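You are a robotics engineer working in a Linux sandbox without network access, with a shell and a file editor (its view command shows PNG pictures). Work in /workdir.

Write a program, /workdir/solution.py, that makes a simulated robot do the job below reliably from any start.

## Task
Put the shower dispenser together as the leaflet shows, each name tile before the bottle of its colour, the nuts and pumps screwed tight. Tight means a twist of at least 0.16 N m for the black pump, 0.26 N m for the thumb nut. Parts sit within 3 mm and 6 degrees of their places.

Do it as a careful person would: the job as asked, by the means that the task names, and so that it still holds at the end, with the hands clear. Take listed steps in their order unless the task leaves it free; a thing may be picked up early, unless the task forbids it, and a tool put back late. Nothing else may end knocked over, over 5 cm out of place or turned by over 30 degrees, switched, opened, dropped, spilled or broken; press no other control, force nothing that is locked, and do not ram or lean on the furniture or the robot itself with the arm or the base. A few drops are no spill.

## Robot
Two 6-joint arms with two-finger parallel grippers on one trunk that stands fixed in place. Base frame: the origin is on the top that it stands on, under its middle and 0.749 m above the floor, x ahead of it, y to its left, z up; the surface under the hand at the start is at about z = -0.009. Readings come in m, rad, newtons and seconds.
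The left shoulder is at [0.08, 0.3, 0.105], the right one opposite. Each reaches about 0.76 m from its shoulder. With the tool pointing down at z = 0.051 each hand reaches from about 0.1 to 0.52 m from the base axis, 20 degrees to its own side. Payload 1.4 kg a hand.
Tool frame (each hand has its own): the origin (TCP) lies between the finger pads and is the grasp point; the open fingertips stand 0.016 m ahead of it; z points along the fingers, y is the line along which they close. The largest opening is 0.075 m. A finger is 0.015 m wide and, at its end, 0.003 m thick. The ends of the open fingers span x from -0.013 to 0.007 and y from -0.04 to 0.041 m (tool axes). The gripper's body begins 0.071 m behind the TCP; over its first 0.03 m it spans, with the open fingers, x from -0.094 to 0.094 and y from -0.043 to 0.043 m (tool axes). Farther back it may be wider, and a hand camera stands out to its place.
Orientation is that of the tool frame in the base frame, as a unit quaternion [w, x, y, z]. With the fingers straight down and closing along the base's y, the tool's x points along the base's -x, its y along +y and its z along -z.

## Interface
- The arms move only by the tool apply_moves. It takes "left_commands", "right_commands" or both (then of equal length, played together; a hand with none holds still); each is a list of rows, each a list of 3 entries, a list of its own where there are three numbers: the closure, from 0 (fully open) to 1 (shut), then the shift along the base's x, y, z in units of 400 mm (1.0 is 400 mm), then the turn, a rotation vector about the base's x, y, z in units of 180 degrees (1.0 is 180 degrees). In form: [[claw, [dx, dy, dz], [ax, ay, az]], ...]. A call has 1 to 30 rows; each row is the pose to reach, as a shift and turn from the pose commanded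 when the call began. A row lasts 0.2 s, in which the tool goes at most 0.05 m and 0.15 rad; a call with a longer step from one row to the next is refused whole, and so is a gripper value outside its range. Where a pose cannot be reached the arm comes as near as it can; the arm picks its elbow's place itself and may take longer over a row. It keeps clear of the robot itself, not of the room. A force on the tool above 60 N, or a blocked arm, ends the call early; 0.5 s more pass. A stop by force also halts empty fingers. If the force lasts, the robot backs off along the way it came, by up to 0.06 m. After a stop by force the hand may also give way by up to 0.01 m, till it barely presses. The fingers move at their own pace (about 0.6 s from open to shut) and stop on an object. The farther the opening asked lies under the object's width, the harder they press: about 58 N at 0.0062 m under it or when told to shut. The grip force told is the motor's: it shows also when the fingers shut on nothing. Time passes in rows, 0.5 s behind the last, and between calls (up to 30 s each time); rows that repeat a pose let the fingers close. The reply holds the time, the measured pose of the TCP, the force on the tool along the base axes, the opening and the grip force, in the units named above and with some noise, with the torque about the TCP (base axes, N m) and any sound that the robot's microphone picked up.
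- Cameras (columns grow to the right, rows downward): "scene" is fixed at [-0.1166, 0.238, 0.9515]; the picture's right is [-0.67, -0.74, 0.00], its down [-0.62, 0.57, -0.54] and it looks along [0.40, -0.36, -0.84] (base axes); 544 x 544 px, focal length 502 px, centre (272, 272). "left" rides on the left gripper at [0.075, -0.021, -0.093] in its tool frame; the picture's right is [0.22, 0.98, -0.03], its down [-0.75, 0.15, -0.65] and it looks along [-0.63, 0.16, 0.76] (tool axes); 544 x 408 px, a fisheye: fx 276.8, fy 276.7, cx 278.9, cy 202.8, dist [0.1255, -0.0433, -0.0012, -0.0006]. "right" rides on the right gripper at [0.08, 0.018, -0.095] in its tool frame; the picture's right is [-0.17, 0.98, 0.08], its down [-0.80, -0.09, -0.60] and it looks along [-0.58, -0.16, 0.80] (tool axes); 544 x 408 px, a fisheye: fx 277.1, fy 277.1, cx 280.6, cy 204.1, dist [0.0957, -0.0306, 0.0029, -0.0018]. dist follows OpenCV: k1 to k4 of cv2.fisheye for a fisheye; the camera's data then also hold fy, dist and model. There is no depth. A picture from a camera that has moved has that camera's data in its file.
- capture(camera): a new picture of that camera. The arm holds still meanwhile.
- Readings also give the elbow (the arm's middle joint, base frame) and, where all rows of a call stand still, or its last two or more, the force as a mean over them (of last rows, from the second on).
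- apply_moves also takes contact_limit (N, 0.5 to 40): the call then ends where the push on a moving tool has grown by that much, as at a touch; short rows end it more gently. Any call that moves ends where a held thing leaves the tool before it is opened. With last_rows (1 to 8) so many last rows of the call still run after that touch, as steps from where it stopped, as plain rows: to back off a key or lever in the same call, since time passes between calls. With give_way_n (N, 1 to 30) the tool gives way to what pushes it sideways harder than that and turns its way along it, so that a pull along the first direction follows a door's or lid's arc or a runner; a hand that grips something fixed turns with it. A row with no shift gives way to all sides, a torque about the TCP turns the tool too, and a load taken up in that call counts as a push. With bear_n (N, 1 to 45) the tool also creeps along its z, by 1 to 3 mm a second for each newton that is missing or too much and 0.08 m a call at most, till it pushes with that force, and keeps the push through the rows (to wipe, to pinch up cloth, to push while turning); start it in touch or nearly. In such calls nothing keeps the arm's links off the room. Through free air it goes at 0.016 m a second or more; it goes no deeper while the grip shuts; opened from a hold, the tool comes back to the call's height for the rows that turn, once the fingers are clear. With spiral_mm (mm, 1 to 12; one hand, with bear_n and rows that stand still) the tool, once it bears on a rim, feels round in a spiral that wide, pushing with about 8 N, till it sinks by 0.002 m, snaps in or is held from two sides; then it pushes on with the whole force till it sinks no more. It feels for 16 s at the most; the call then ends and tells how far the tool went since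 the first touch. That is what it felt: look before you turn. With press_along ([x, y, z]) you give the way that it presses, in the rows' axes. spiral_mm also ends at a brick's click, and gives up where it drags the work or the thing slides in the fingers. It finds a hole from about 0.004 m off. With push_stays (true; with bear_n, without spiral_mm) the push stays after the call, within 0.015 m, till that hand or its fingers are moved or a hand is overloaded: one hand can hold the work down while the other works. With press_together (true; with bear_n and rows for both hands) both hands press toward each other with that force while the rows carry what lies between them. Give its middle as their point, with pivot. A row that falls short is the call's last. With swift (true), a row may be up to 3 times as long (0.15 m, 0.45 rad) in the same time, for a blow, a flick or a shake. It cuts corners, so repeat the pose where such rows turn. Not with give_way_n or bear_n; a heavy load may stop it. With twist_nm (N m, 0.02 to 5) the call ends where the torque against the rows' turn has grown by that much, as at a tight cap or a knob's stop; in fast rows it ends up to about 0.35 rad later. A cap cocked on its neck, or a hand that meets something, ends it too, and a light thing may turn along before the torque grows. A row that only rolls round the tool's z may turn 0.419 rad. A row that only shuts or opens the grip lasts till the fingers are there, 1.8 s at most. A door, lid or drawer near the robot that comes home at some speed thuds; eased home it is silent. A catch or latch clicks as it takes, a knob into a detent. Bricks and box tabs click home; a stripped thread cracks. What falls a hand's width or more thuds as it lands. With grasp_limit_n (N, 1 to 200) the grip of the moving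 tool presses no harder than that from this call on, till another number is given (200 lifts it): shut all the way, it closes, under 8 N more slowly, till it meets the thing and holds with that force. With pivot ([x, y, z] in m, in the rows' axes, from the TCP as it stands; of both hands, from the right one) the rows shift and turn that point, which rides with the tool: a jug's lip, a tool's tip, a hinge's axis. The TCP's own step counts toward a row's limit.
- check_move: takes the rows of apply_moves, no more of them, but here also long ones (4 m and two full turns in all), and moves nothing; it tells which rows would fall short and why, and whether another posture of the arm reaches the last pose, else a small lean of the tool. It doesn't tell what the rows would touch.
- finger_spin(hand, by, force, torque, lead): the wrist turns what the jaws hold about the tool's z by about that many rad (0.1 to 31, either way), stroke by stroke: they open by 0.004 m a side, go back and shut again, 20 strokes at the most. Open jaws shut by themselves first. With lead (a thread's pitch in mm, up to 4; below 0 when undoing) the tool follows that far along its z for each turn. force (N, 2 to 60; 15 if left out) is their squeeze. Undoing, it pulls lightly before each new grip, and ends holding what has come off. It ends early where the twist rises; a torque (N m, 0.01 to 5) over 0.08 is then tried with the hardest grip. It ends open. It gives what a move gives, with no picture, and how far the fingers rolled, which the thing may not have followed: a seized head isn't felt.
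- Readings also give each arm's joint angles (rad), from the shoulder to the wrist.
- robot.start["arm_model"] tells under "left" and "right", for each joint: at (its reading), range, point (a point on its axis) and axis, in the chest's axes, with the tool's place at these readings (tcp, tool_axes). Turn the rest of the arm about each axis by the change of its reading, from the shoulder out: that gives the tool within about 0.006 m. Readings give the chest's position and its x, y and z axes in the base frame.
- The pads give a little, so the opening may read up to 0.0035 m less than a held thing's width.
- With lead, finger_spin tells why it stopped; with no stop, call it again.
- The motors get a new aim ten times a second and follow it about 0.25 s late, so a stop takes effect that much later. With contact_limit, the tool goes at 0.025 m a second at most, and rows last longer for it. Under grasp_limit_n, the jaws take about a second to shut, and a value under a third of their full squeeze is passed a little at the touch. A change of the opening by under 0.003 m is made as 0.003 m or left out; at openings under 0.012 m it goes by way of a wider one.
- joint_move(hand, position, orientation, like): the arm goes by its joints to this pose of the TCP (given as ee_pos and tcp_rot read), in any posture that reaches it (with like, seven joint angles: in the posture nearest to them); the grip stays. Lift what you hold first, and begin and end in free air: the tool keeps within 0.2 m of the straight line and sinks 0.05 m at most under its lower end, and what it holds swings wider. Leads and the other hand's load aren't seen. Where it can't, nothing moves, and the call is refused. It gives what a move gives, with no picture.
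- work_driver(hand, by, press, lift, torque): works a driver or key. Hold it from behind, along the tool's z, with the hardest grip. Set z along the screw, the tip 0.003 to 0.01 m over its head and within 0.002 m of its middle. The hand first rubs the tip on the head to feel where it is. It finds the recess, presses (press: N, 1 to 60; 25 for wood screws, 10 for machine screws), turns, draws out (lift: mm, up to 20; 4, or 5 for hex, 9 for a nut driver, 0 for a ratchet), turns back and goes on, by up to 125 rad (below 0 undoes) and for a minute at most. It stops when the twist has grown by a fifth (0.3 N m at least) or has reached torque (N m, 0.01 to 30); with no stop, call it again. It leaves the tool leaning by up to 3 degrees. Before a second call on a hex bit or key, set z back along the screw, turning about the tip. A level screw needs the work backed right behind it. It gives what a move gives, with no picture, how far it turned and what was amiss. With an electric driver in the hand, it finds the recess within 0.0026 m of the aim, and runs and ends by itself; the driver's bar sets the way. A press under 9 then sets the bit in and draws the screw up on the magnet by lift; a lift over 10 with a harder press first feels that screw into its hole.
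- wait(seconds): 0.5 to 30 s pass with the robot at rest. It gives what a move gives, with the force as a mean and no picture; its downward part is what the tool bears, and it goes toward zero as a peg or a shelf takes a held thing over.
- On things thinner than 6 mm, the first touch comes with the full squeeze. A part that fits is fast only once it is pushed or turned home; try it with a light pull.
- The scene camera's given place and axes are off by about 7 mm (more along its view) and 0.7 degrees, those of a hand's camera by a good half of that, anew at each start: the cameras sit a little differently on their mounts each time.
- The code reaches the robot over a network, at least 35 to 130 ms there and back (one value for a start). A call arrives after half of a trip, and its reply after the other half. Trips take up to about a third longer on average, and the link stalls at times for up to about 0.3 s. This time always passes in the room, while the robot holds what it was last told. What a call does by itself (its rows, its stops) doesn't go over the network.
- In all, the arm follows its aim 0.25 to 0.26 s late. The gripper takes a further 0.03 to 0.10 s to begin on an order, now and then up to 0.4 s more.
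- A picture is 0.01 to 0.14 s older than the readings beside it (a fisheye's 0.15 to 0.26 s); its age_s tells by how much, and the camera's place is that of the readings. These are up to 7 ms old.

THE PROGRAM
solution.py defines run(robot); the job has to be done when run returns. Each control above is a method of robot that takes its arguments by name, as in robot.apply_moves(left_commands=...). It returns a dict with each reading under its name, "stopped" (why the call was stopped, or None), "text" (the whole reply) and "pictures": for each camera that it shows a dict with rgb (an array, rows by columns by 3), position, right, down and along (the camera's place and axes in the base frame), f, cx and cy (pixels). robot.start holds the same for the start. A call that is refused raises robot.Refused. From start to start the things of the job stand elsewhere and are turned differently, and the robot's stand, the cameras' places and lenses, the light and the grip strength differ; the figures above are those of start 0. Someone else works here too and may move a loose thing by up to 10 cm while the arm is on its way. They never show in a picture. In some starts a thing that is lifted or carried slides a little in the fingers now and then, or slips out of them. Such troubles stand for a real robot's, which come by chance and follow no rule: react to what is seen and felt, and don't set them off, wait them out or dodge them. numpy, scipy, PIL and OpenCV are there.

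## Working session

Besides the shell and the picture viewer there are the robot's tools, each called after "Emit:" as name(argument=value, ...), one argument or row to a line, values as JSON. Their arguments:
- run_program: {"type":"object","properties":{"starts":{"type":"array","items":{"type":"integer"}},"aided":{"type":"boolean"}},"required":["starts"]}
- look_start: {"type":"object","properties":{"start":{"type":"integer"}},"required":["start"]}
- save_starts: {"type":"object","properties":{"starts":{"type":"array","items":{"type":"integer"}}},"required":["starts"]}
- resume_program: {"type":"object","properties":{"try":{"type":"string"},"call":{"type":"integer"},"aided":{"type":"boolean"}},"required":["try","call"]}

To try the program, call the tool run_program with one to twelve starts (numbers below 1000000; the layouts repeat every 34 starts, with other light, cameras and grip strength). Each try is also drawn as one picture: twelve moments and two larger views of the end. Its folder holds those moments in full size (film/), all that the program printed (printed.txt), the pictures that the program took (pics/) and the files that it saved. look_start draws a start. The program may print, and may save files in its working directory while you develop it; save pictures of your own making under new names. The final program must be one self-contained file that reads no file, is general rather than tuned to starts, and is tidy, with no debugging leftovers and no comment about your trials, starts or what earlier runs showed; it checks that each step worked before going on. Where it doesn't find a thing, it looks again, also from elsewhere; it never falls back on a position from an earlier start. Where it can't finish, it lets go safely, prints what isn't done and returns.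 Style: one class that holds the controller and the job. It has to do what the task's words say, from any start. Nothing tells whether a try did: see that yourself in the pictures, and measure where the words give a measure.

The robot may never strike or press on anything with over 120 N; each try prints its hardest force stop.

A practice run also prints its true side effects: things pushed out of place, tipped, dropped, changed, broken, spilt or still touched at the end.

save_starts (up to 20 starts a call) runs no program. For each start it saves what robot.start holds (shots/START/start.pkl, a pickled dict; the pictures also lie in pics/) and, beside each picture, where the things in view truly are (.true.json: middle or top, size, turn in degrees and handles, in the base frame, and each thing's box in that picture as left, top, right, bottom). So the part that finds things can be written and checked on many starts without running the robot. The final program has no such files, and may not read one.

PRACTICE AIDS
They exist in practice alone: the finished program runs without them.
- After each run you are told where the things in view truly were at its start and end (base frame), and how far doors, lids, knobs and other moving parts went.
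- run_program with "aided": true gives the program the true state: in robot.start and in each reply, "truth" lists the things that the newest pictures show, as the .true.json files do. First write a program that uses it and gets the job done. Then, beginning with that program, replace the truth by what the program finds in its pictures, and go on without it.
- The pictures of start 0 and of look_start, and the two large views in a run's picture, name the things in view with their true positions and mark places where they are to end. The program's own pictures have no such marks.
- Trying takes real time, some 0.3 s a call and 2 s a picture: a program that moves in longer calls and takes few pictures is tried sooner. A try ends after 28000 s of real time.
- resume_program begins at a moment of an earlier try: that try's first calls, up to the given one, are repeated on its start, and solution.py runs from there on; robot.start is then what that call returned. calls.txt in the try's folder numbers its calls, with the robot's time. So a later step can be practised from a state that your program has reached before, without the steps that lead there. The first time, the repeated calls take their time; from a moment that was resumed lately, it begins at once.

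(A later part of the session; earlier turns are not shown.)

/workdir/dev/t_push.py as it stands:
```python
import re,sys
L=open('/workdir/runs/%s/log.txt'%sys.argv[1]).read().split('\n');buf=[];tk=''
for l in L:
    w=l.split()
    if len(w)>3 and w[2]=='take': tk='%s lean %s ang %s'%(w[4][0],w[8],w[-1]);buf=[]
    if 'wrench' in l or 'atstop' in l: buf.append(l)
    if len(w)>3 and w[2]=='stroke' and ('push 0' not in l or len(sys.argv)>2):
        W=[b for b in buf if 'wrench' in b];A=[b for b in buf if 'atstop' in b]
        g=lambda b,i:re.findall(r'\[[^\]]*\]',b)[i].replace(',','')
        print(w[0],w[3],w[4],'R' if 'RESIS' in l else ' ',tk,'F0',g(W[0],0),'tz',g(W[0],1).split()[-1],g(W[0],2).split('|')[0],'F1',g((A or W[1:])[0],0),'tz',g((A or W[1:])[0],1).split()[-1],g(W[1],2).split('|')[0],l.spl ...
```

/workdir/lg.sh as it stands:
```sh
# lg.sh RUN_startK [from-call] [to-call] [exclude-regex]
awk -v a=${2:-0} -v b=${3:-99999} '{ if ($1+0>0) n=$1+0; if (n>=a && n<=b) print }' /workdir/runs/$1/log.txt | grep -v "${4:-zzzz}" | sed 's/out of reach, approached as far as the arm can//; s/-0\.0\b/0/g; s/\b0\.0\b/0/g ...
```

```bash
cd /workdir && ls -l --time-style=full-iso runs/047_start*/ck_*_{stock,end}.pkl | awk '{print $7,$9}'; for s in 113 121 123; do echo == $s; python dev/t_push.py 047_start$s | grep pump; done
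```

```text
07:45:16.305266194 runs/047_start103/ck_0118_stock.pkl
08:43:31.612660849 runs/047_start103/ck_1551_end.pkl
07:44:13.184974515 runs/047_start113/ck_0111_stock.pkl
08:39:46.765404137 runs/047_start113/ck_1558_end.pkl
07:44:12.571869716 runs/047_start118/ck_0109_stock.pkl
08:39:12.464246992 runs/047_start118/ck_1470_end.pkl
07:45:15.377266155 runs/047_start121/ck_0115_stock.pkl
08:48:48.168105087 runs/047_start121/ck_1746_end.pkl
07:45:16.181266189 runs/047_start123/ck_0118_stock.pkl
08:46:16.097420558 runs/047_start123/ck_1635_end.pkl
07:45:08.069265847 runs/047_start124/ck_0113_stock.pkl
08:44:48.057063826 runs/047_start124/ck_1670_end.pkl
== 113
1050 pump 1.67   r lean -36 ang 120 F0 [0.1 0.7 9.3] tz 0.0] [0.4 -1.8 -1.8  F1 [-2.6 -4.0 8.6] tz 0.08] [1.8 5.0 -1.5   ([0.339, -0.212, 0.06], -84.0)
1064 pump 2.00   r lean -60 ang 120 F0 [1.4 0.3 12.6] tz 0.01] [-1.1 -2.0 -3.0  F1 [-3.2 -4.2 9.3] tz 0.1] [2.7 8.1 -0.6   ([0.339, -0.212, 0.06], -84.0)
1076 pump 2.26   r lean -36 ang 96 F0 [-1.0 -0.9 13.1] tz 0.09] [-0.5 -1.5 -1.9  F1 [-3.9 -4.8 7.2] tz 0.75] [0.2 5.0 -1.1   ([0.339, -0.212, 0.06], -84.0)
1091 pump 2.26 R l lean -60 ang 60 F0 [-1.9 5.3 12.4] tz 0.08] [-2.4 -1.5 -4.4  F1 [-0.7 9.0 0.3] tz -0.01] [2.6 -0.1 4.8   ([0.339, -0.211, 0.06], -84.0)
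1113 pump 2.26 R l lean -60 ang 60 F0 [-1.9 8.9 11.3] tz 0.02] [-1.1 -2.1 -4.2  F1 [-0.3 6.6 -0.5] tz 0.01] [1.7 1.3 4.4   ([0.339, -0.211, 0.06], -84.0)
1252 pump 1.51   l lean -48 ang 96 F0 [-1.0 -1.6 16.5] tz 0.09] [-1.1 -1.1 -2.4  F1 [-6.1 6.4 10.8] tz 0.05] [4.5 -0.8 -2.0   ([0.339, -0.211, 0.06], -84.0)
1265 pump 1.74   r lean -36 ang 84 F0 [-1.4 -0.8 14.8] tz 0.06] [-0.6 -0.8 -2.7  F1 [-3.3 -4.3 8.4] tz 0.08] [0.1 3.6 -0.5   ([0.339, -0.211, 0.06], -84.0)
1278 pump 1.97   l lean -48 ang 84 F0 [-2.9 1.6 13.9] tz 0.06] [-0.8 -0.2 -4.3  F1 [-7.4 5.1 10.8] tz 0.04] [2.5 -1.7 -0.4   ([0.339, -0.211, 0.06], -84.0)
1292 pump 2.25 R r lean -36 ang 108 F0 [-1.3 -0.2 11.5] tz 0.01] [-0.3 -1.5 -2.8  F1 [0.6 1.9 4.1] tz -0.03] [-0.8 5.1 2.5   ([0.332, -0.209, 0.06], -87.0)
1315 pump 2.26 R l lean -36 ang 72 F0 [0.7 0.3 15.3] tz -0.04] [-1.9 -0.1 -2.5  F1 [-3.2 6.4 1.2] tz -0.07] [2.0 2.7 2.8   ([0.332, -0.209, 0.06], -87.0)
1331 pump 2.26 R l lean -36 ang 72 F0 [-1.4 0.4 14.2] tz 0.07] [-0.7 -0.3 -3.8  F1 [-3.6 6.7 -0.4] tz 0.11] [-0.1 0.6 3.5   ([0.332, -0.209, 0.06], -87.0)
1473 pump 1.47 R r lean -80 ang 60 F0 [-4.2 -2.0 11.2] tz 0.1] [0.1 -0.8 -5.0  F1 [-3.2 2.3 1.8] tz -0.06] [2.1 0.1 3.8   ([0.332, -0.209, 0.06], -87.0)
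1487 pump 1.70   r lean -36 ang 84 F0 [0.0 -0.2 11.4] tz 0.07] [-0.8 -1.5 -2.5  F1 [-5.0 -3.1 9.6] tz 0.09] [1.2 4.0 -1.8   ([0.333, -0.209, 0.06], -87.0)
1498 pump 1.80   r lean -36 ang 36 F0 [-1.3 -2.0 15.4] tz 0.04] [-0.4 0.4 -1.5  F1 [-4.4 -3.7 9.5] tz 0.07] [0.8 2.0 -1.0   ([0.333, -0.209, 0.06], -87.0)
1511 pump 2.03   r lean -70 ang 84 F0 [-0.2 1.5 11.0] tz -0.05] [-0.7 -2.0 -3.1  F1 [-4.9 -4.7 6.8] tz 0.07] [3.3 6.6 -1.8   ([0.333, -0.209, 0.06], -87.0)
1525 pump 2.25 R r lean -36 ang 96 F0 [0.6 -0.4 11.0] tz 0.01] [-1.1 -1.4 -2.7  F1 [-2.5 -2.0 4.4] tz 0.44] [-0.2 4.9 2.1   ([0.333, -0.208, 0.06], -87.0)
1539 pump 2.26 R r lean -60 ang 48 F0 [-4.7 -2.7 14.3] tz 0.27] [0.4 -1.6 -5.0  F1 [-5.5 1.3 1.7] tz -0.08] [1.3 0.0 4.0   ([0.333, -0.208, 0.06], -87.0)
1553 pump 2.26 R r lean -60 ang 48 F0 [-5.2 -2.8 16.5] tz 0.14] [-0.1 -2.0 -5.2  F1 [-5.4 1.8 2.4] tz -0.09] [1.3 1.0 4.1   ([0.333, -0.208, 0.06], -87.0)
== 121
1117 pump 1.56   l lean -48 ang 60 F0 [-2.3 -0.7 14.3] tz 0.04] [0.0 0.6 -4.2  F1 [-2.2 -4.0 10.3] tz 0.0] [1.4 0.7 1.7   ([0.294, 0.296, 0.063], -83.0)
1129 pump 1.88   l lean -36 ang 120 F0 [1.1 -0.4 12.3] tz 0.0] [-0.8 -1.1 -0.9  F1 [-3.8 -3.9 10.0] tz 0.07] [2.0 0.8 -1.8   ([0.294, 0.296, 0.063], -83.0)
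1142 pump 2.01   r lean -60 ang 48 F0 [-2.3 -4.3 12.6] tz -0.08] [0.3 -0.3 -4.8  F1 [-4.7 -12.5 11.6] tz 0.06] [-3.5 3.3 -1.1   ([0.294, 0.296, 0.063], -83.0)
1157 pump 2.15 R l lean -48 ang 108 F0 [0.3 -0.5 12.0] tz 0.02] [-1.7 -0.6 -2.0  F1 [-3.2 0.8 2.6] tz 0.03] [0.4 2.3 0.4   ([0.294, 0.296, 0.063], -83.0)
1169 pump 2.15 R l lean -36 ang 96 F0 [-0.8 0.3 13.3] tz 0.03] [-1.0 -1.8 -1.5  F1 [-2.0 2.1 0.4] tz -0.08] [1.2 1.7 1.3   ([0.294, 0.296, 0.063], -83.0)
1181 pump 2.15 R l lean -36 ang 108 F0 [0.0 0.2 13.4] tz 0.01] [-0.9 -1.0 -1.2  F1 [-2.8 2.4 0.7] tz 0.02] [-0.2 1.7 1.1   ([0.294, 0.296, 0.063], -83.0)
1365 pump 1.52   l lean -36 ang 120 F0 [1.0 -2.1 13.1] tz 0.07] [-0.7 -0.6 -1.1  F1 [-3.8 -2.8 9.7] tz 0.05] [2.9 0.3 -1.2   ([0.294, 0.296, 0.063], -83.0)
1438 pump 1.68   r lean -48 ang 60 F0 [-0.4 -1.0 15.3] tz 0.06] [-0.2 -0.5 -4.6  F1 [-3.4 -9.9 10.3] tz 0.06] [-4.0 4.4 -0.9   ([0.294, 0.296, 0.063], -83.0)
1450 pump 1.98   l lean -36 ang 108 F0 [0.0 -0.9 12.3] tz 0.02] [-1.3 -0.3 -1.3  F1 [-3.3 -0.4 9.7] tz 0.06] [3.7 3.4 -1.1   ([0.294, 0.296, 0.063], -83.0)
1465 pump 2.15 R r lean -70 ang 72 F0 [-1.7 -3.7 12.4] tz -0.01] [-1.7 1.1 -4.0  F1 [-1.1 6.3 5.8] tz -0.03] [-0.8 1.0 4.0   ([0.294, 0.296, 0.063], -83.0)
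1481 pump 2.16 R l lean -36 ang 108 F0 [-0.5 -2.0 17.2] tz 0.08] [-0.9 -1.0 -1.3  F1 [-1.1 2.6 0.3] tz -0.1] [0.8 0.4 0.8   ([0.294, 0.296, 0.063], -83.0)
1493 pump 2.16 R l lean -36 ang 96 F0 [-0.3 -0.8 13.4] tz 0.11] [-0.9 -0.2 -1.9  F1 [-1.6 2.5 0.3] tz -0.05] [2.3 0.4 2.1   ([0.294, 0.296, 0.063], -83.0)
1662 pump 1.42   l lean -70 ang 24 F0 [-2.9 -0.5 12.3] tz 0.02] [0.5 1.5 -4.1  F1 [1.0 -4.5 11.1] tz 0.05] [0.4 -0.1 0.6   ([0.294, 0.296, 0.063], -83.0)
1673 pump 1.72   l lean -36 ang 108 F0 [-0.5 -0.2 12.3] tz 0.02] [0.3 -2.3 -1.6  F1 [-1.7 -3.9 9.6] tz 0.04] [0.2 3.9 -0.6   ([0.294, 0.296, 0.063], -83.0)
1684 pump 1.79   l lean -36 ang 24 F0 [-0.9 -2.2 11.8] tz -0.06] [-1.1 1.9 -1.7  F1 [-2.4 -2.8 10.0] tz 0.07] [0.8 0.1 0.5   ([0.294, 0.296, 0.063], -83.0)
1700 pump 1.92 R l lean -80 ang 60 F0 [-0.5 -2.7 13.4] tz 0.07] [0.7 0.2 -2.5  F1 [-0.6 3.1 0.3] tz -0.08] [1.2 0.3 3.0   ([0.294, 0.296, 0.063], -83.0)
1715 pump 2.15 R l lean -36 ang 96 F0 [-0.1 -0.3 11.1] tz 0.04] [0.2 -1.9 -1.2  F1 [1.3 0.6 3.0] tz 0.1] [2.9 0.1 0.5   ([0.294, 0.296, 0.063], -83.0)
1728 pump 2.15 R l lean -36 ang 60 F0 [-1.2 1.0 15.2] tz -0.01] [-0.0 0.7 -2.2  F1 [-1.5 -1.5 4.2] tz 0.21] [-0.2 0.8 2.3   ([0.294, 0.296, 0.063], -83.0)
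1741 pump 2.16 R l lean -36 ang 60 F0 [-1.1 1.0 15.8] tz 0.03] [0.2 -0.2 -1.7  F1 [-2.6 -0.2 2.7] tz 0.09] [0.1 0.8 1.9   ([0.294, 0.296, 0.063], -83.0)
== 123
1108 pump 1.50   l lean -36 ang 96 F0 [-1.4 0.3 16.0] tz 0.05] [-0.4 0.2 -1.2  F1 [-3.9 1.9 10.8] tz 0.03] [3.9 3.3 -1.9   ([0.3, 0.102, 0.06], -92.0)
1123 pump 1.70   r lean -36 ang 72 F0 [0.2 0.8 16.7] tz -0.03] [-1.0 -0.2 -3.4  F1 [-2.8 -8.0 10.1] tz 0.09] [-2.2 3.5 -1.0   ([0.3, 0.102, 0.06], -92.0)
1134 pump 1.97   l lean -36 ang 96 F0 [-2.3 -1.6 15.6] tz 0.12] [-0.6 0.3 -1.4  F1 [-6.0 0.2 10.3] tz 0.07] [3.9 2.3 -1.8   ([0.3, 0.102, 0.06], -92.0)
1149 pump 2.03 R r lean -36 ang 96 F0 [-2.7 -2.6 10.2] tz 0.0] [-0.7 -0.8 -4.4  F1 [-1.8 -1.4 3.4] tz -0.03] [0.3 0.4 3.3   ([0.3, 0.102, 0.06], -92.0)
1164 pump 2.20 R l lean -36 ang 120 F0 [-0.7 0.1 13.2] tz 0.05] [-0.8 -0.0 -0.9  F1 [-2.8 1.4 3.1] tz 0.1] [2.9 2.5 -0.1   ([0.302, 0.102, 0.06], -93.0)
1178 pump 2.20 R l lean -36 ang 108 F0 [-0.5 -0.8 12.7] tz 0.09] [-1.5 -0.1 -1.6  F1 [-1.4 3.9 -0.5] tz -0.08] [1.7 -0.1 1.1   ([0.302, 0.102, 0.06], -93.0)
1192 pump 2.20 R l lean -36 ang 108 F0 [-1.0 -0.2 14.0] tz 0.06] [-1.1 0.0 -1.6  F1 [-1.5 3.3 -0.1] tz -0.09] [0.9 0.2 1.7   ([0.302, 0.102, 0.06], -93.0)
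1341 pump 1.60   l lean -36 ang 120 F0 [0.7 -0.5 14.3] tz 0.06] [-1.4 -0.2 -1.0  F1 [-4.2 0.1 10.6] tz 0.08] [3.5 2.1 -1.5   ([0.302, 0.102, 0.06], -93.0)
1357 pump 1.63 R r lean -36 ang 84 F0 [2.2 1.0 13.9] tz 0.0] [0.1 -0.7 -3.9  F1 [-1.8 -4.6 -0.3] tz -0.1] [0.6 0.5 2.9   ([0.302, 0.102, 0.06], -93.0)
1371 pump 1.86   r lean -36 ang 84 F0 [1.7 0.1 15.0] tz 0.03] [-0.1 0.1 -4.2  F1 [-1.8 -4.7 10.9] tz 0.1] [-6.5 4.8 -0.6   ([0.302, 0.102, 0.06], -93.0)
1386 pump 2.16   l lean -36 ang 108 F0 [-0.9 -1.6 13.7] tz 0.05] [-0.8 -0.5 -1.1  F1 [-4.8 -0.8 10.8] tz 0.12] [3.3 3.7 -1.6   ([0.302, 0.102, 0.06], -93.0)
1402 pump 2.21 R r lean -36 ang 84 F0 [1.5 0.9 15.5] tz 0.08] [-1.0 0.1 -3.6  F1 [-4.7 -6.9 0.6] tz -0.02] [0.7 0.5 3.5   ([0.302, 0.102, 0.06], -93.0)
1419 pump 2.21 R l lean -36 ang 120 F0 [1.2 -1.1 13.6] tz 0.07] [-1.3 0.1 -1.6  F1 [-1.9 3.0 -0.4] tz -0.05] [2.6 0.1 0.9   ([0.302, 0.102, 0.06], -93.0)
1561 pump 1.40   r lean -36 ang 96 F0 [1.1 -0.5 12.1] tz 0.11] [-0.6 -1.0 -3.3  F1 [-1.8 -5.9 9.9] tz 0.1] [-1.4 4.4 -1.3   ([0.302, 0.102, 0.06], -93.0)
1573 pump 1.72   r lean -48 ang 144 F0 [0.0 -0.3 10.0] tz 0.09] [-0.2 -2.1 -3.6  F1 [-0.4 -6.2 9.7] tz 0.1] [-1.7 6.3 -1.4   ([0.302, 0.102, 0.06], -93.0)
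1589 pump 2.02   l lean -36 ang 108 F0 [0.6 -1.6 15.1] tz 0.08] [-1.5 -0.2 -1.4  F1 [-5.5 2.4 12.6] tz 0.08] [4.2 4.4 -1.7   ([0.302, 0.102, 0.06], -93.0)
1603 pump 2.20 R r lean -36 ang 132 F0 [-0.4 -0.8 9.9] tz 0.03] [-0.2 -1.7 -2.7  F1 [0.0 -0.4 4.0] tz 0.15] [1.1 3.3 2.0   ([0.302, 0.102, 0.06], -93.0)
1616 pump 2.20 R r lean -36 ang 72 F0 [-0.5 0.1 14.8] tz 0.03] [-1.5 0.1 -3.0  F1 [-2.0 -2.2 2.4] tz 0.0] [2.2 0.5 2.3   ([0.302, 0.102, 0.06], -93.0)
1629 pump 2.21 R r lean -36 ang 72 F0 [-1.0 -0.4 14.2] tz 0.0] [-2.3 -0.2 -2.8  F1 [-1.4 -2.9 3.0] tz 0.01] [1.9 1.2 3.3   ([0.302, 0.102, 0.06], -93.0)
```

```bash
cd /workdir && grep -h "heard" runs/047*/log.txt | sort | uniq -c | head; python dev/t_push.py 047_start113 all | cut -c1-150 | sed -n '1,4p;14,22p;44,52p'; echo; python dev/t_push.py 047_start103 | grep nut | tail -12| cut -c1-150; for s in 103 113 118 121 123 124; do grep wrench runs/047_start$s/log.txt | sed -n '5p' | sed 's/.*grip/grip/'; done; ./lg.sh 047_start124 380 440 | cut -c1-170 | tail -42
```

```text
      1    #425 apply_moves heard: thud
402 nut 0.41   r lean -10 ang 150 F0 [-1.3 0.0 0.3] tz 0.0] [-0.0 -0.3 -0.0  F1 [0.6 1.1 0.3] tz 0.06] [0.1 2.1 -0.7   ([0.345, -0.214, 0.06], -84.0)
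414 nut 0.83   r lean -10 ang 150 F0 [0.2 -0.5 -0.6] tz -0.01] [-0.0 -0.3 -0.0  F1 [-4.0 1.2 -0.4] tz 0.09] [-1.9 0.3 -0.3   ([0.345, -0.214, 0.06], -
427 nut 1.24   r lean -10 ang 150 F0 [1.0 0.9 0.3] tz -0.02] [0.5 -0.0 -0.0  F1 [-0.3 -0.9 0.4] tz 0.09] [-1.1 -0.1 -0.5   ([0.345, -0.214, 0.06], -84
439 nut 1.66   r lean -10 ang 150 F0 [-0.3 0.6 0.0] tz -0.01] [0.5 -0.0 -0.0  F1 [-0.6 -0.3 2.6] tz 0.12] [-0.2 0.6 -0.4   ([0.345, -0.214, 0.06], -84
557 nut 5.80   r lean -10 ang 150 F0 [-0.3 -1.2 10.8] tz 0.0] [0.1 0.4 -1.1  F1 [-3.1 1.5 9.5] tz 0.11] [-1.4 1.4 -0.4   ([0.343, -0.215, 0.06], -85.0
572 nut 6.22   r lean -10 ang 150 F0 [1.1 -0.7 11.7] tz -0.01] [0.1 0.2 -1.1  F1 [-2.2 -0.5 11.4] tz 0.09] [-1.1 -1.2 -0.6   ([0.343, -0.215, 0.06], -
586 nut 6.36 R r lean -10 ang 150 F0 [1.6 -0.5 12.6] tz -0.02] [-0.2 0.1 -1.4  F1 [0.9 -0.1 3.8] tz -0.08] [0.9 -0.2 1.4   ([0.343, -0.216, 0.06], -85
601 nut 6.38 R r lean -10 ang 120 F0 [0.5 -0.8 14.1] tz -0.01] [-0.8 -0.5 -1.3  F1 [0.0 2.5 4.8] tz -0.51] [0.1 -0.2 0.9   ([0.342, -0.216, 0.06], -85
617 nut 6.39 R r lean -10 ang 120 F0 [-0.4 -1.2 10.0] tz 0.04] [0.1 0.4 -1.4  F1 [-0.3 1.8 4.3] tz -0.52] [0.3 -0.6 1.5   ([0.342, -0.216, 0.06], -85.
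669 nut 0.33   r lean -10 ang 120 F0 [0.4 -0.9 0.1] tz 0.03] [0.4 0.3 -0.0  F1 [0.6 1.1 2.8] tz 0.08] [-2.2 1.7 -0.1   ([0.342, -0.215, 0.06], -85.0)
681 nut 0.66   r lean -10 ang 120 F0 [-2.3 -0.5 -0.4] tz -0.01] [-0.2 -0.2 0.0  F1 [0.7 -0.8 1.1] tz 0.11] [-0.2 0.4 -0.3   ([0.342, -0.215, 0.06], -8
691 nut 0.99   r lean -10 ang 120 F0 [-1.1 -0.1 0.1] tz -0.05] [0.2 -0.3 0.0  F1 [-2.1 -1.4 -0.3] tz 0.16] [-1.2 1.5 -0.5   ([0.342, -0.215, 0.06], -8
702 nut 1.32   r lean -10 ang 120 F0 [1.0 0.3 -0.5] tz 0.03] [-0.4 0.6 -0.0  F1 [-3.2 -2.0 -0.2] tz 0.09] [-2.4 0.6 -0.7   ([0.342, -0.214, 0.06], -85
1027 pump 1.05   r lean -48 ang 132 F0 [1.4 -0.5 -0.5] tz 0.01] [0.0 0.0 0.0  F1 [-1.5 -4.3 -3.7] tz 0.09] [-1.5 1.5 -1.0   ([0.339, -0.212, 0.06], -8
1037 pump 1.35   r lean -60 ang 108 F0 [1.7 -1.1 0.1] tz 0.08] [0.1 -0.3 0.0  F1 [-0.2 -4.9 -4.9] tz 0.04] [0.1 2.4 -1.0   ([0.339, -0.212, 0.06], -84
1050 pump 1.67   r lean -36 ang 120 F0 [0.1 0.7 9.3] tz 0.0] [0.4 -1.8 -1.8  F1 [-2.6 -4.0 8.6] tz 0.08] [1.8 5.0 -1.5   ([0.339, -0.212, 0.06], -84.0
1064 pump 2.00   r lean -60 ang 120 F0 [1.4 0.3 12.6] tz 0.01] [-1.1 -2.0 -3.0  F1 [-3.2 -4.2 9.3] tz 0.1] [2.7 8.1 -0.6   ([0.339, -0.212, 0.06], -84
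1076 pump 2.26   r lean -36 ang 96 F0 [-1.0 -0.9 13.1] tz 0.09] [-0.5 -1.5 -1.9  F1 [-3.9 -4.8 7.2] tz 0.75] [0.2 5.0 -1.1   ([0.339, -0.212, 0.06], -
1091 pump 2.26 R l lean -60 ang 60 F0 [-1.9 5.3 12.4] tz 0.08] [-2.4 -1.5 -4.4  F1 [-0.7 9.0 0.3] tz -0.01] [2.6 -0.1 4.8   ([0.339, -0.211, 0.06], -8
1113 pump 2.26 R l lean -60 ang 60 F0 [-1.9 8.9 11.3] tz 0.02] [-1.1 -2.1 -4.2  F1 [-0.3 6.6 -0.5] tz 0.01] [1.7 1.3 4.4   ([0.339, -0.211, 0.06], -84
1193 pump 0.30   r lean -36 ang 108 F0 [-0.3 0.2 1.5] tz 0.03] [0.0 0.0 0.0  F1 [-1.7 -5.1 -4.2] tz 0.1] [1.0 0.9 -1.0   ([0.339, -0.211, 0.06], -84.0
1208 pump 0.62   r lean -36 ang 144 F0 [-0.1 -0.5 0.3] tz -0.01] [0.0 0.0 0.0  F1 [-1.0 -4.6 -3.6] tz 0.08] [0.4 1.4 0.1   ([0.339, -0.211, 0.06], -84

848 nut 5.40   l lean -10 ang 150 F0 [0.3 -1.1 12.3] tz -0.03] [-0.4 0.3 -1.8  F1 [-3.9 2.2 10.0] tz 0.07] [-2.4 -1.1 -1.0   ([0.28, 0.006, 0.057], -9
861 nut 5.81   l lean -10 ang 150 F0 [0.1 -0.7 12.8] tz -0.03] [-0.2 0.7 -1.6  F1 [-3.1 1.0 9.2] tz 0.05] [-2.1 -2.0 -0.4   ([0.28, 0.006, 0.057], -96
874 nut 6.23   l lean -10 ang 150 F0 [1.8 0.1 13.6] tz -0.01] [-0.4 0.7 -1.6  F1 [-3.6 2.1 9.7] tz 0.13] [-1.2 -0.2 -1.5   ([0.28, 0.006, 0.057], -96.
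887 nut 6.64   l lean -10 ang 150 F0 [2.7 -1.2 15.1] tz -0.06] [-0.2 0.1 -1.3  F1 [-4.2 1.4 8.6] tz 0.08] [-1.8 -0.8 -1.5   ([0.28, 0.006, 0.057], -96
902 nut 6.93 R l lean -10 ang 150 F0 [1.3 -0.9 14.2] tz -0.08] [-0.2 0.6 -1.3  F1 [0.1 -1.2 5.0] tz -0.12] [0.5 -0.3 0.1   ([0.28, 0.006, 0.057], -96.
915 nut 6.98 R l lean -10 ang 120 F0 [-1.0 1.5 10.0] tz 0.0] [-0.1 0.3 -1.3  F1 [2.0 1.4 4.3] tz -0.33] [3.2 0.4 0.4   ([0.28, 0.006, 0.057], -96.0)
928 nut 7.03 R l lean -10 ang 120 F0 [0.1 0.4 10.9] tz 0.01] [0.2 0.6 -1.3  F1 [0.5 0.0 4.6] tz -0.2] [3.5 -0.5 1.1   ([0.28, 0.006, 0.057], -96.0)
944 nut 7.09 R l lean -10 ang 120 F0 [-0.5 1.0 9.6] tz 0.03] [-0.4 0.2 -2.1  F1 [0.4 0.0 3.0] tz -0.27] [3.6 -0.8 1.0   ([0.28, 0.006, 0.057], -96.0)
957 nut 7.15 R l lean -10 ang 120 F0 [-0.6 -0.6 9.4] tz -0.02] [-0.6 0.3 -1.8  F1 [0.8 0.9 2.5] tz -0.17] [3.4 -0.1 -0.0   ([0.28, 0.006, 0.057], -96.
970 nut 7.23 R l lean -10 ang 120 F0 [1.1 -1.3 12.1] tz 0.04] [-1.1 0.6 -2.1  F1 [0.2 0.1 2.6] tz -0.14] [4.5 -0.6 0.2   ([0.28, 0.006, 0.057], -96.0)
984 nut 7.24 R l lean -10 ang 120 F0 [-1.6 1.9 10.2] tz 0.15] [-0.2 0.1 -1.3  F1 [0.7 2.0 2.4] tz -0.41] [0.5 -0.1 0.7   ([0.28, 0.006, 0.057], -96.0)
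997 nut 7.26 R l lean -10 ang 120 F0 [-0.2 2.3 9.6] tz 0.07] [0.3 -0.2 -1.3  F1 [-0.6 1.0 2.8] tz -0.38] [0.3 -0.4 0.7   ([0.28, 0.006, 0.057], -96.0)
grip 25.2 50
grip 25.9 54
grip 23.4 58
grip 27.8 57
grip 23.9 53
grip 23.1 59
385 t864 settle 9 [-0.6 -0.1 5.1 | 1.0 4.0 -0.7] -> [0 -0.3 1.7 | 0.3 3.3 -2.3]
390 t870 stand1 0.62 n319 [0.3 0.5 -0.4 | 0.1 -0.1 0] z -0.4
390 t870 stand1 0.63 n510 [3.1 -1.0 0.5 | -0.1 0.1 -0.2] z 0.1
390 t870 held 0.64 [0 -0.1 0.4 | 0.1 -0.1 0]
390 t870 OVER kin 2.2 [1.7 1.7 2.1 | -3.2 0.1 -2.4] thumb nut (2 4) foot 120 yaw -66 tilt 2
393 t872 stand1 0.61 n341 [-0.2 -1.5 0.1 | 0 0.1 -0.1] z -0.3
393 t872 stand1 0.63 n518 [3.4 0 0.6 | 0 0 -0.1] z 0.3
393 t872 held 0.68 [-0.5 0 -0.2 | 0.1 -1.2 0]
393 t872 OVER kin 11.1 [-1.0 -0.8 11.1 | -1.1 0.6 0] thumb nut (0 2) foot 128 yaw -64 tilt 3
402 t886 settle 9 [-1.1 0.6 4.4 | 0 1.5 0] -> [0 -0.2 -0.2 | -1.0 1.4 -0.6]
407 t892 stand1 0.61 n344 [0.4 -0.7 0.1 | 0.1 0 -0.2] z -0.2
407 t892 stand1 0.63 n510 [3.0 -0.3 0.1 | -0.1 0 0.1] z -0.1
407 t892 held 0.67 [-0.1 -0.2 0.3 | 0.2 -0.3 0.1]
407 t892 OVER kin 2.8 [0.3 1.4 2.2 | -1.3 -1.2 -0.5] thumb nut (1 4) foot 120 yaw -64 tilt 5
410 t894 stand1 0.59 n350 [-0.2 0.2 0.3 | 0 0 0.2] z 0
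410 t894 stand1 0.64 n518 [3.4 -0.8 0.2 | -0.1 0 -0.1] z 0.2
410 t894 held 0.71 [-0.2 0.1 0 | 0 -0.5 0]
410 t894 OVER kin 11.8 [0.8 0.9 11.5 | -0.6 0.4 -0.3] thumb nut (1 3) foot 129 yaw -64 tilt 5
419 t908 settle 9 [1.8 -0.5 4.9 | -0.1 1.1 -0.3] -> [-0.1 0 -0.1 | 0.6 1.4 -2.4]
423 t912 stand1 0.61 n324 [0.2 -1.8 -0.5 | 0 0.1 -0.3] z -0.5
423 t912 stand1 0.64 n511 [3.1 0.3 0.4 | -0.1 -0.1 0.1] z -0.1
423 t912 held 0.60 [0.1 0.1 0.4 | 0 0 0]
423 t912 OVER kin 1.4 [0.5 -0.4 1.5 | -1.4 0.6 -2.4] thumb nut (2 2) foot 120 yaw -66 tilt 4
423 t912 PECK nut mouth 3.1 3 True
   #425 apply_moves heard: thud
431 t931 stand2 0.62 n284 [-0.4 0 -0.2 | -0.1 0 0.3] z -0.7
431 t931 stand1 0.65 n227 [0 0.1 1.1 | 0 0 0.1] z 0.4
431 t931 stand1 0.62 n53 [-1.9 -0.7 0.1 | -0.1 -0.1 -0.9] z -0.6
431 t931 ATSEAT nut 2 0.04 [1.5 -0.3 -0.1 | 0 0.1 0]
435 t938 stand4 0.65 n757 [0 0.1 0.9 | 0 -0.2 0] z 0.2
435 t938 stand1 0.64 n227 [0.1 -0.4 -0.8 | 0 0.2 0.1] z -0.6
435 t938 stand1 0.64 n53 [-0.6 -0.6 -0.5 | -0.1 0.1 -0.2] z -0.3
435 t938 stand1 0.56 n60 [0.4 0.9 -2.2 | -0.1 0 0.5] z -2.0
435 t938 stand1 0.69 n416 [-0.3 0.2 0.3 | 0.1 0.1 0] z 0.5
435 t938 ATSEAT nut 4 0.02 [1.4 -0.4 -0.1 | 0 0 0]
435 t938 UNSEATED thumb nut (7 130) foot 0 yaw -94 tilt 0 want foot 117
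435 t938 MISHAP nut the nut does not sit in its place @ advance fit confirm
```

```bash
cd /workdir; ls; wc -l src/*; cat src/70_handling.py
```

```text
build.py
data
dev
lay.py
lg.sh
m.py
pics
runs
shots
sm.sh
solution.py
src
start0
v
z.py
   116 src/00_geometry.py
   138 src/10_arm.py
   120 src/20_shapes.py
   110 src/25_parts.py
   150 src/30_vision.py
   133 src/35_calibration.py
   193 src/40_finding.py
    80 src/45_grips.py
   117 src/50_motion.py
    99 src/55_paths.py
   265 src/60_seeing.py
   109 src/65_planning.py
   300 src/70_handling.py
   103 src/80_job.py
  2033 total
    # ------------------------------------------------------------ handling

    def take(self, move):
        """Grip the part after a last look at it."""
        arm, part, back = move.arm, move.part, shift(z=-GRIPS[move.part.kind].back)
        self.move, part.inspected = move, False
        if np.isinf(move.cost):
            raise RuntimeError("the %s is out of reach" % part.kind)
        self.open_to(arm, move.width + SPARE)
        self.travel(arm, joint_angles(arm.base, part.pose @ move.grip @ back))
        views = [self.look(arm)]
        if part.seat is not None:
            self.set_stand(self.see_stand(views, False))
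            part.pose = self.see_seated(views, part, 0.001)
        elif (shows(views[0], part, self.besides(part))
              and self.refit(views, part, (0.008, 0.004, 0.002)) < 0.7 * STOCK[part.kind][1]):
            raise RuntimeError("the %s is not where it was" % part.kind)
        move.origin, goal = part.pose, part.pose @ move.grip
        self.settle(arm, goal @ back, 0.002)
        self.glide(arm, goal)
        self.settle(arm, goal)
        if length(gap(arm.tool, goal)[:3]) > 0.005:
            self.glide(arm, goal @ back)
            raise RuntimeError("something keeps the fingers from the %s" % part.kind)
        if part.kind == "tile" and abs(part.pose[2, 1]) > 0.9:
            tips = carry(arm.tool[None], finger_balls(arm.opening))[0]
            self.dip(arm, (tips[:, 2] - tips[:, 3]).min() - centre_of(part)[2] + 0.006)
        slack = gap(invert(move.grip), invert(arm.tool) @ part.pose) * [1, 0, 1, 0, 1, 0]
        arm.part, arm.width, arm.grasp = part, move.width, invert(nudge(invert(move.grip), slack))
        self.open_to(arm, 0)
        self.check_grip(arm)

    def holds(self, arm):
        return -min(0.005, 0.8 * arm.width) < arm.opening - arm.width < 0.003

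    def check_grip(self, arm):
        if not self.holds(arm):
            raise RuntimeError("the %s is not in the fingers as it should be" % arm.part.kind)

    def edge_away(self, arm, goal):
        """Glide toward the goal as far as the arm reaches and comes no nearer to anything than it should."""
        q = np.r_[[arm.q], joint_angles(arm.base, between(arm.tool, goal, 0.008))]
        free = self.clearances(arm, q, self.besides(arm.part))
        fine = (self.room(arm, q) > -0.06) & (free > np.minimum(free[0], 0) - 0.004).all(1)
        if fine[1]:
            self.follow(arm, q[1:][np.logical_and.accumulate(fine[1:])])

    def let_go(self, arm):
        part, arm.part = arm.part, None
        self.open_to(arm, max(arm.width, arm.opening) + SPARE)
        self.edge_away(arm, arm.tool @ shift(z=-GRIPS[part.kind].back))

    def see_held(self, arm, views, anew=True):
        """Correct the held part's pose in the fingers; anew, also where it has clearly slid or swung between them."""
        self.check_grip(arm)
        part, axes, blockers = arm.part, arm.tool[:3, :3], self.besides(arm.part)
        steps = np.kron(np.eye(2), axes)
        steps[:3, 3:] = np.cross(axes.T, part.pose[:3, 3] - arm.tool[:3, 3]).T
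        lone = sum(shows(view, part, blockers) for view in views) < 2
        wobble = {"bottle": 0.01 * (not lone), "tile": 0.03}.get(part.kind, 0.01)
        spread = steps * [0.001, 0.0005, 0.001, wobble, 0.02, wobble]
        slides = {(x, 0, z, 0, 0, 0): 1.6 for x in (0, -4, 4, -8, 8) for z in (0, -4, 4, 8)}
        slides |= {(0, 0, 0, 0, swing, 0): 1.6 for swing in (-12, -8, -4, 4, 8, 12)}
        slides |= {(*-sunk * axes[2] * [1, 0, 1], 0, 0, 0): min(sunk, 1)
                   for sunk in np.arange(0, min(21, 300 * part.shape.radius), 4)}
        fits = [(fit_outline(views, part.shape, nudge(part.pose, spread @ slide), spread, (0.004, 0.002, 0.001),
                             blockers, 0.02), doubt) for slide, doubt in slides.items() if anew or not doubt]
        best = fits[np.argmax([fit.share - doubt * (0.8 / (fit.count + 1) ** 0.5 + 0.13 * lone)
                               for fit, doubt in fits])][0]
        part.pose, arm.grasp = best.pose, invert(best.pose) @ arm.tool
        return best.share

    def put_down(self, arm, spot):
        """Set the held part on the table; if it is left to tip over, it has to be found anew."""
        part = arm.part
        self.travel(arm, joint_angles(arm.base, shift(z=LIFT) @ spot @ arm.grasp))
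        if part.kind != "pump":
            self.see_held(arm, [self.look(arm)])
        self.glide(arm, shift(z=-0.002) @ spot @ arm.grasp, 0.005)
        self.settle(arm, shift(z=-0.002) @ spot @ arm.grasp, 0.002)
        self.let_go(arm)
        part.pose = spot
        if -0.9 < spot[2, 2] < -0.2:
            self.things = self.besides(part)

    def watch(self, arm, level):
        """Bring the other hand's camera to where it sees the held part from the side, down to this level."""
        part, hand, (_, across, ahead, place) = arm.part, hand_of(arm), arm.tool[:3].T
        point, marks = 0.3 * place + 0.7 * apply(part.pose, level * Z)[0], apply(part.pose, part.shape.edges[::9, :3])

        def dislike(ways):
            seen = np.mean([~hidden_by(hand.shape, hand.pose, mark, point + 0.2 * ways, 0.001) for mark in marks], 0)
            face = np.minimum(np.abs(ways @ part.pose[:3, 1]), 0.4) * (part.kind == "tile")
            return -4 * np.abs(ways @ across) - ways @ ahead - 25 * np.minimum(seen, 0.3) - 8 * face

        _, other, q = self.viewpoint(self.other(arm), point, 0.18 - level / 2, dislike, self.besides(part))
        self.open_to(other, 0.013)
        with contextlib.suppress(RuntimeError):
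            self.travel(other, q)

    def sight(self, arm, seat, anew=True):
        """Look at the held part and the stand together, with the other hand too if that stands by.

        For a pump, the stand counts as being where its bottle is. A round part's seat turns with the part.
        """
        on_bottle, grasp = arm.part.kind == "pump", arm.grasp
        views = [self.look(eye) for eye in (arm, self.other(arm)) if not self.parked(eye)]
        self.set_stand(self.see_stand(views[:1], not on_bottle))
        self.align(views[1:], not on_bottle)
        self.see_held(arm, views, anew)
        if arm.part.kind in THREADS:
            seat[:] = seat @ turn("z", yaw_of(grasp @ invert(arm.grasp)))
        if on_bottle:
            bottle = min(self.fitted("bottle"), key=lambda bottle: abs(bottle.seat[0, 3] - seat[0, 3]))
            self.set_stand(self.see_seated(views, bottle, 0.0003) @ invert(bottle.seat))

    def height_over(self, arm, seat):
        """How far the held part is over its seat; for the bar, its higher end."""
        pose = invert(self.stand.pose) @ arm.part.pose
        return pose[2, 3] - seat[2, 3] + abs(pose[2, 0]) * POST_X * (arm.part.kind == "bar")

    def hover(self, arm, aim, level, tolerance):
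        """Hold the part where a short dip brings it to the aim, most exactly so at this level of the part.

        What the shoulder alone can make good counts little.
        """
        goal, point = self.stand.pose @ aim @ arm.grasp, apply(invert(arm.grasp), level * Z)[0]
        q = joint_angles(arm.base, goal)
        if not self.room(arm, q) > -0.04:
            raise RuntimeError("the seat is out of reach with this grip")
        sweep = jacobian(arm.base, q, apply(goal, point)[0])[:3, 1]
        q[1] += (0.002 + 4 * tolerance) / sweep[2]
        weights = np.diag([1, 1, 0.25, 0.02, 0.02, GRIPS[arm.part.kind].lever])
        weights[:2, 2] = -sweep[:2] / sweep[2]
        goal = tool_pose(arm.base, q)
        self.settle(arm, goal, tolerance, point, weights)
        if length((apply(goal, point) - apply(arm.tool, point))[0] * [1, 1, 0.5]) > 0.0075:
            raise RuntimeError("something keeps the %s from its place" % arm.part.kind)

    def peck(self, arm, seat, mouth, level, play):
        """Dip the part at the mouth, each time a little farther aside, until it goes in; says whether it did."""
        inside = max(mouth - 0.004, mouth / 2)
        for n in range(8):
            aside = 0.55 * play * n ** 0.5 * np.exp(2.4j * n)
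            askew = turn("z", 2 * DEG * np.sin(2.1 * n) * (n > 1 and arm.part.kind == "tile"))
            self.sight(arm, seat)
            self.hover(arm, shift(aside.real, aside.imag, mouth) @ seat @ askew, level, 0.4 * play)
            self.dip(arm, max(self.height_over(arm, seat) - mouth, 0) + 0.004)
            if self.height_over(arm, seat) > mouth - 0.001:
                self.dip(arm, 0.006)
            for _ in range(3):
                before = self.height_over(arm, seat)
                if before > inside - 0.002:
                    self.glide(arm, shift(z=-min(mouth, 0.007) - 0.002) @ arm.tool, 0.003)
                if self.height_over(arm, seat) > before - 0.0018:
                    break
            if self.height_over(arm, seat) < inside + 0.002:
                self.sight(arm, seat, False)
                if self.height_over(arm, seat) < inside:
                    return True
            top = max(self.height_over(arm, seat), mouth)
            self.glide(arm, self.stand.pose @ shift(z=top + 0.009) @ seat @ arm.grasp, 0.005)
        return False

    def lower(self, arm, seat, height):
        """Lower the part bit by bit to this height over its seat, as long as it follows."""
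        before = np.inf
        while height + 0.001 < self.height_over(arm, seat) < before - 0.002:
            before = self.height_over(arm, seat)
            self.glide(arm, self.stand.pose @ shift(z=max(before - 0.016, height)) @ seat @ arm.grasp, 0.005)

    def insert(self, arm, seat):
        """Aim the part by sight and work it down into its seat; says whether it got there.

        A tile is straightened at the end, since it would stay wedged if it leaned as far as its slot lets it.
        """
        for n, (mouth, level, play) in enumerate(self.scale * np.array(GRIPS[arm.part.kind].mouths)):
            if n:
                self.park(self.other(arm))
                self.lower(arm, seat, mouth + 0.006)
                if self.height_over(arm, seat) > mouth + 0.015:
                    return False
            self.watch(arm, level)
            if not n:
                self.sight(arm, seat)
                self.hover(arm, shift(z=mouth) @ seat, level, 0.0012)
            if not self.peck(arm, seat, mouth, level, play):
                return False
        if arm.part.kind == "tile":
            seat = nudge(seat, 0.6 * gap(seat, upright(seat)))
        slide = BAR_SLIDE * (arm.part.kind == "bar")
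        self.lower(arm, seat, slide - 0.002)
        return max(self.height_over(arm, seat) - slide, length(gap(self.stand.pose @ seat, arm.part.pose)[:2])) < 0.005

    def withdraw(self, arm, seat):
        """Raise the held part out of its seat; says whether it is clear of it."""
        for _ in range(4):
            depth = rise_of(arm.part, self.scale) - self.height_over(arm, seat)
            if depth < 0.005 or length(gap(self.stand.pose @ seat, arm.part.pose)[:2]) > 0.03:
                return True
            self.edge_away(arm, shift(z=depth + 0.003) @ arm.tool)
        return False

    def fit(self, arm, seat):
        """Carry the held part to its seat, put it in and see that it is there."""
        part, rise = arm.part, shift(z=rise_of(arm.part, self.scale))
        self.travel(arm, joint_angles(arm.base, rise @ self.stand.pose @ seat @ arm.grasp))
        for _ in range(3):
            if self.insert(arm, seat):
                self.let_go(arm)
                part.seat = upright(seat)
                return self.confirm(part)
            self.withdraw(arm, seat)
        raise RuntimeError("the %s does not go in" % part.kind)

    def fit_at_seat(self, views, part):
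        """The best fit of a part that should be in its seat but may have stuck at the mouth, wholly or by one end."""
        mouth, middle = GRIPS[part.kind].mouths[-1][0], shift(*part.shape.centre)
        stuck = [shift(0.004 * np.cos(n), 0.004 * np.sin(n), mouth) for n in range(6)]
        if part.kind not in THREADS:
            stuck += [shift(z=mouth / 2) @ middle @ turn("y", way * mouth / part.shape.high[0]) @ invert(middle)
                      for way in (0.53, -0.53)]
        fits = [fit_outline(views, part.shape, part.pose @ offset, flat(0.002, 0.03, up, 0.02),
                            (0.004, 0.003, 0.002), self.besides(part))
                for offsets, up in (([shift()], 0.0005), (stuck, 0.003)) for offset in offsets]
        return max(fits, key=lambda fit: fit.share + 0.05 * (fit is fits[0]))

    def sits(self, part):
        """Whether the part is seen to sit in its seat, a tile also upright; finds where a pump's nozzle points."""
        views, top, tile = [], shift(z=part.shape.high[2]), part.kind == "tile"
        for _ in range(2):
            views += self.look_at((self.stand.pose @ part.seat @ top)[:3, 3], 0.13 + part.shape.radius, 2, part,
                                  side=-self.stand.pose[:3, 1] * tile)
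            self.set_stand(self.see_stand(views))
            self.align(views)
            fit = self.fit_at_seat(views, part)
            miss, part.pose = gap(part.pose @ top, fit.pose @ top), fit.pose
            if (fit.share > (0.7 + 0.6 * tile) * STOCK[part.kind][1] and length(miss[:3]) < 0.004 - 0.002 * tile
                    and length(miss[3:5]) < 6 * DEG):
                if part.kind == "pump":
                    nozzle = yaw_of(invert(self.stand.pose) @ best_roll(views, part, self.besides(part)))
                    part.seat = shift(*part.seat[:3, 3]) @ turn("z", nozzle)
                self.set_stand(self.stand.pose)
                return True
        return False

    def confirm(self, part):
        """Check that the part sits in its seat; if it doesn't, it counts as loose again unless it is screwed fast."""
        seen = self.sits(part)
        part.inspected = seen or (part.tight and part.kind in THREADS)
        if not part.inspected:
            part.seat, part.turned = None, 0.0
        if not seen:
            raise RuntimeError("the %s does not sit in its place" % part.kind)

    def stroke(self, move, push):
        """Grip the seated part, turn it clockwise and let go; says whether the twist that it needs was reached.

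        The joints are strained so that they push straight down with this force, lest the stand turn along.
        """
        arm, part, thread = move.arm, move.part, THREADS[move.part.kind]
        self.take(move)
        start, axis = arm.tool, shift(*part.pose[:3, 3])
        angles = np.linspace(0, move.angle, int(move.angle / thread.pace) + 2)[:30]
        aims = joint_angles(arm.base, axis @ turn("z", -angles) @ invert(axis) @ start)
        aims = aims[np.logical_and.accumulate(self.room(arm, aims) > -0.03)]
        if len(aims) < 2:
            raise RuntimeError("the wrist can't turn the %s from here" % part.kind)
        lead = 0.8 * lead_for(arm, aims[1:], np.tanh(np.diff(aims, axis=0) / 0.0033))
        aims -= [push * jacobian(arm.base, q, axis[:3, 3])[2] / STIFFNESS for q in aims]
        self.send(arm, aims[[0, 0]])
        resisted = self.send(arm, aims[1:] + lead, twist_nm=TWIST_MARGIN * thread.torque)
        self.send(arm, [arm.q])
        turned = (0.5 - yaw_of(arm.tool @ invert(start))) % (2 * np.pi) - 0.5
        shares = np.minimum([part.turned, part.turned + turned], 2 * np.pi * thread.turns) / (2 * np.pi * thread.turns)
        part.seat = part.seat @ self.scaled(0, 0, thread.travel * (shares[0] - shares[1]))
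        part.seat = part.seat @ turn("z", -turned * (part.kind == "pump"))
        part.turned += turned
        self.let_go(arm)
        self.set_stand(self.stand.pose)
        return resisted

    def screw(self, part):
        """Turn the seated part down its thread until two strokes in a row meet the twist asked for almost at once.

        One such stroke has to do if the stand turns along.
        """
        run_down, stand, resisted, firm = 2 * np.pi * THREADS[part.kind].turns, self.stand.pose, False, 0
        for _ in range(70):
            before, move = part.turned, self.plan_stroke(part, 2 if resisted else 8)
            resisted = self.stroke(move, HOLD_DOWN * (resisted or before + move.angle > 0.7 * run_down))
            dragged = gap(stand, self.stand.pose)[5] < -4 * DEG
            firm = (firm + 1 + dragged) * (resisted and part.turned - before < 0.3)
            if firm > 1 or part.turned > run_down + 4 * np.pi * (len(part.failures) + 1):
                break
        part.tight = firm > 1 and (part.turned > 0.7 * run_down or len(part.failures) > 2)
        self.confirm(part)
        if not part.tight:
            raise RuntimeError("the %s does not come tight as it should" % part.kind)
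        print("A %s is tight after %.2f turns." % (part.kind, part.turned / (2 * np.pi)))
```

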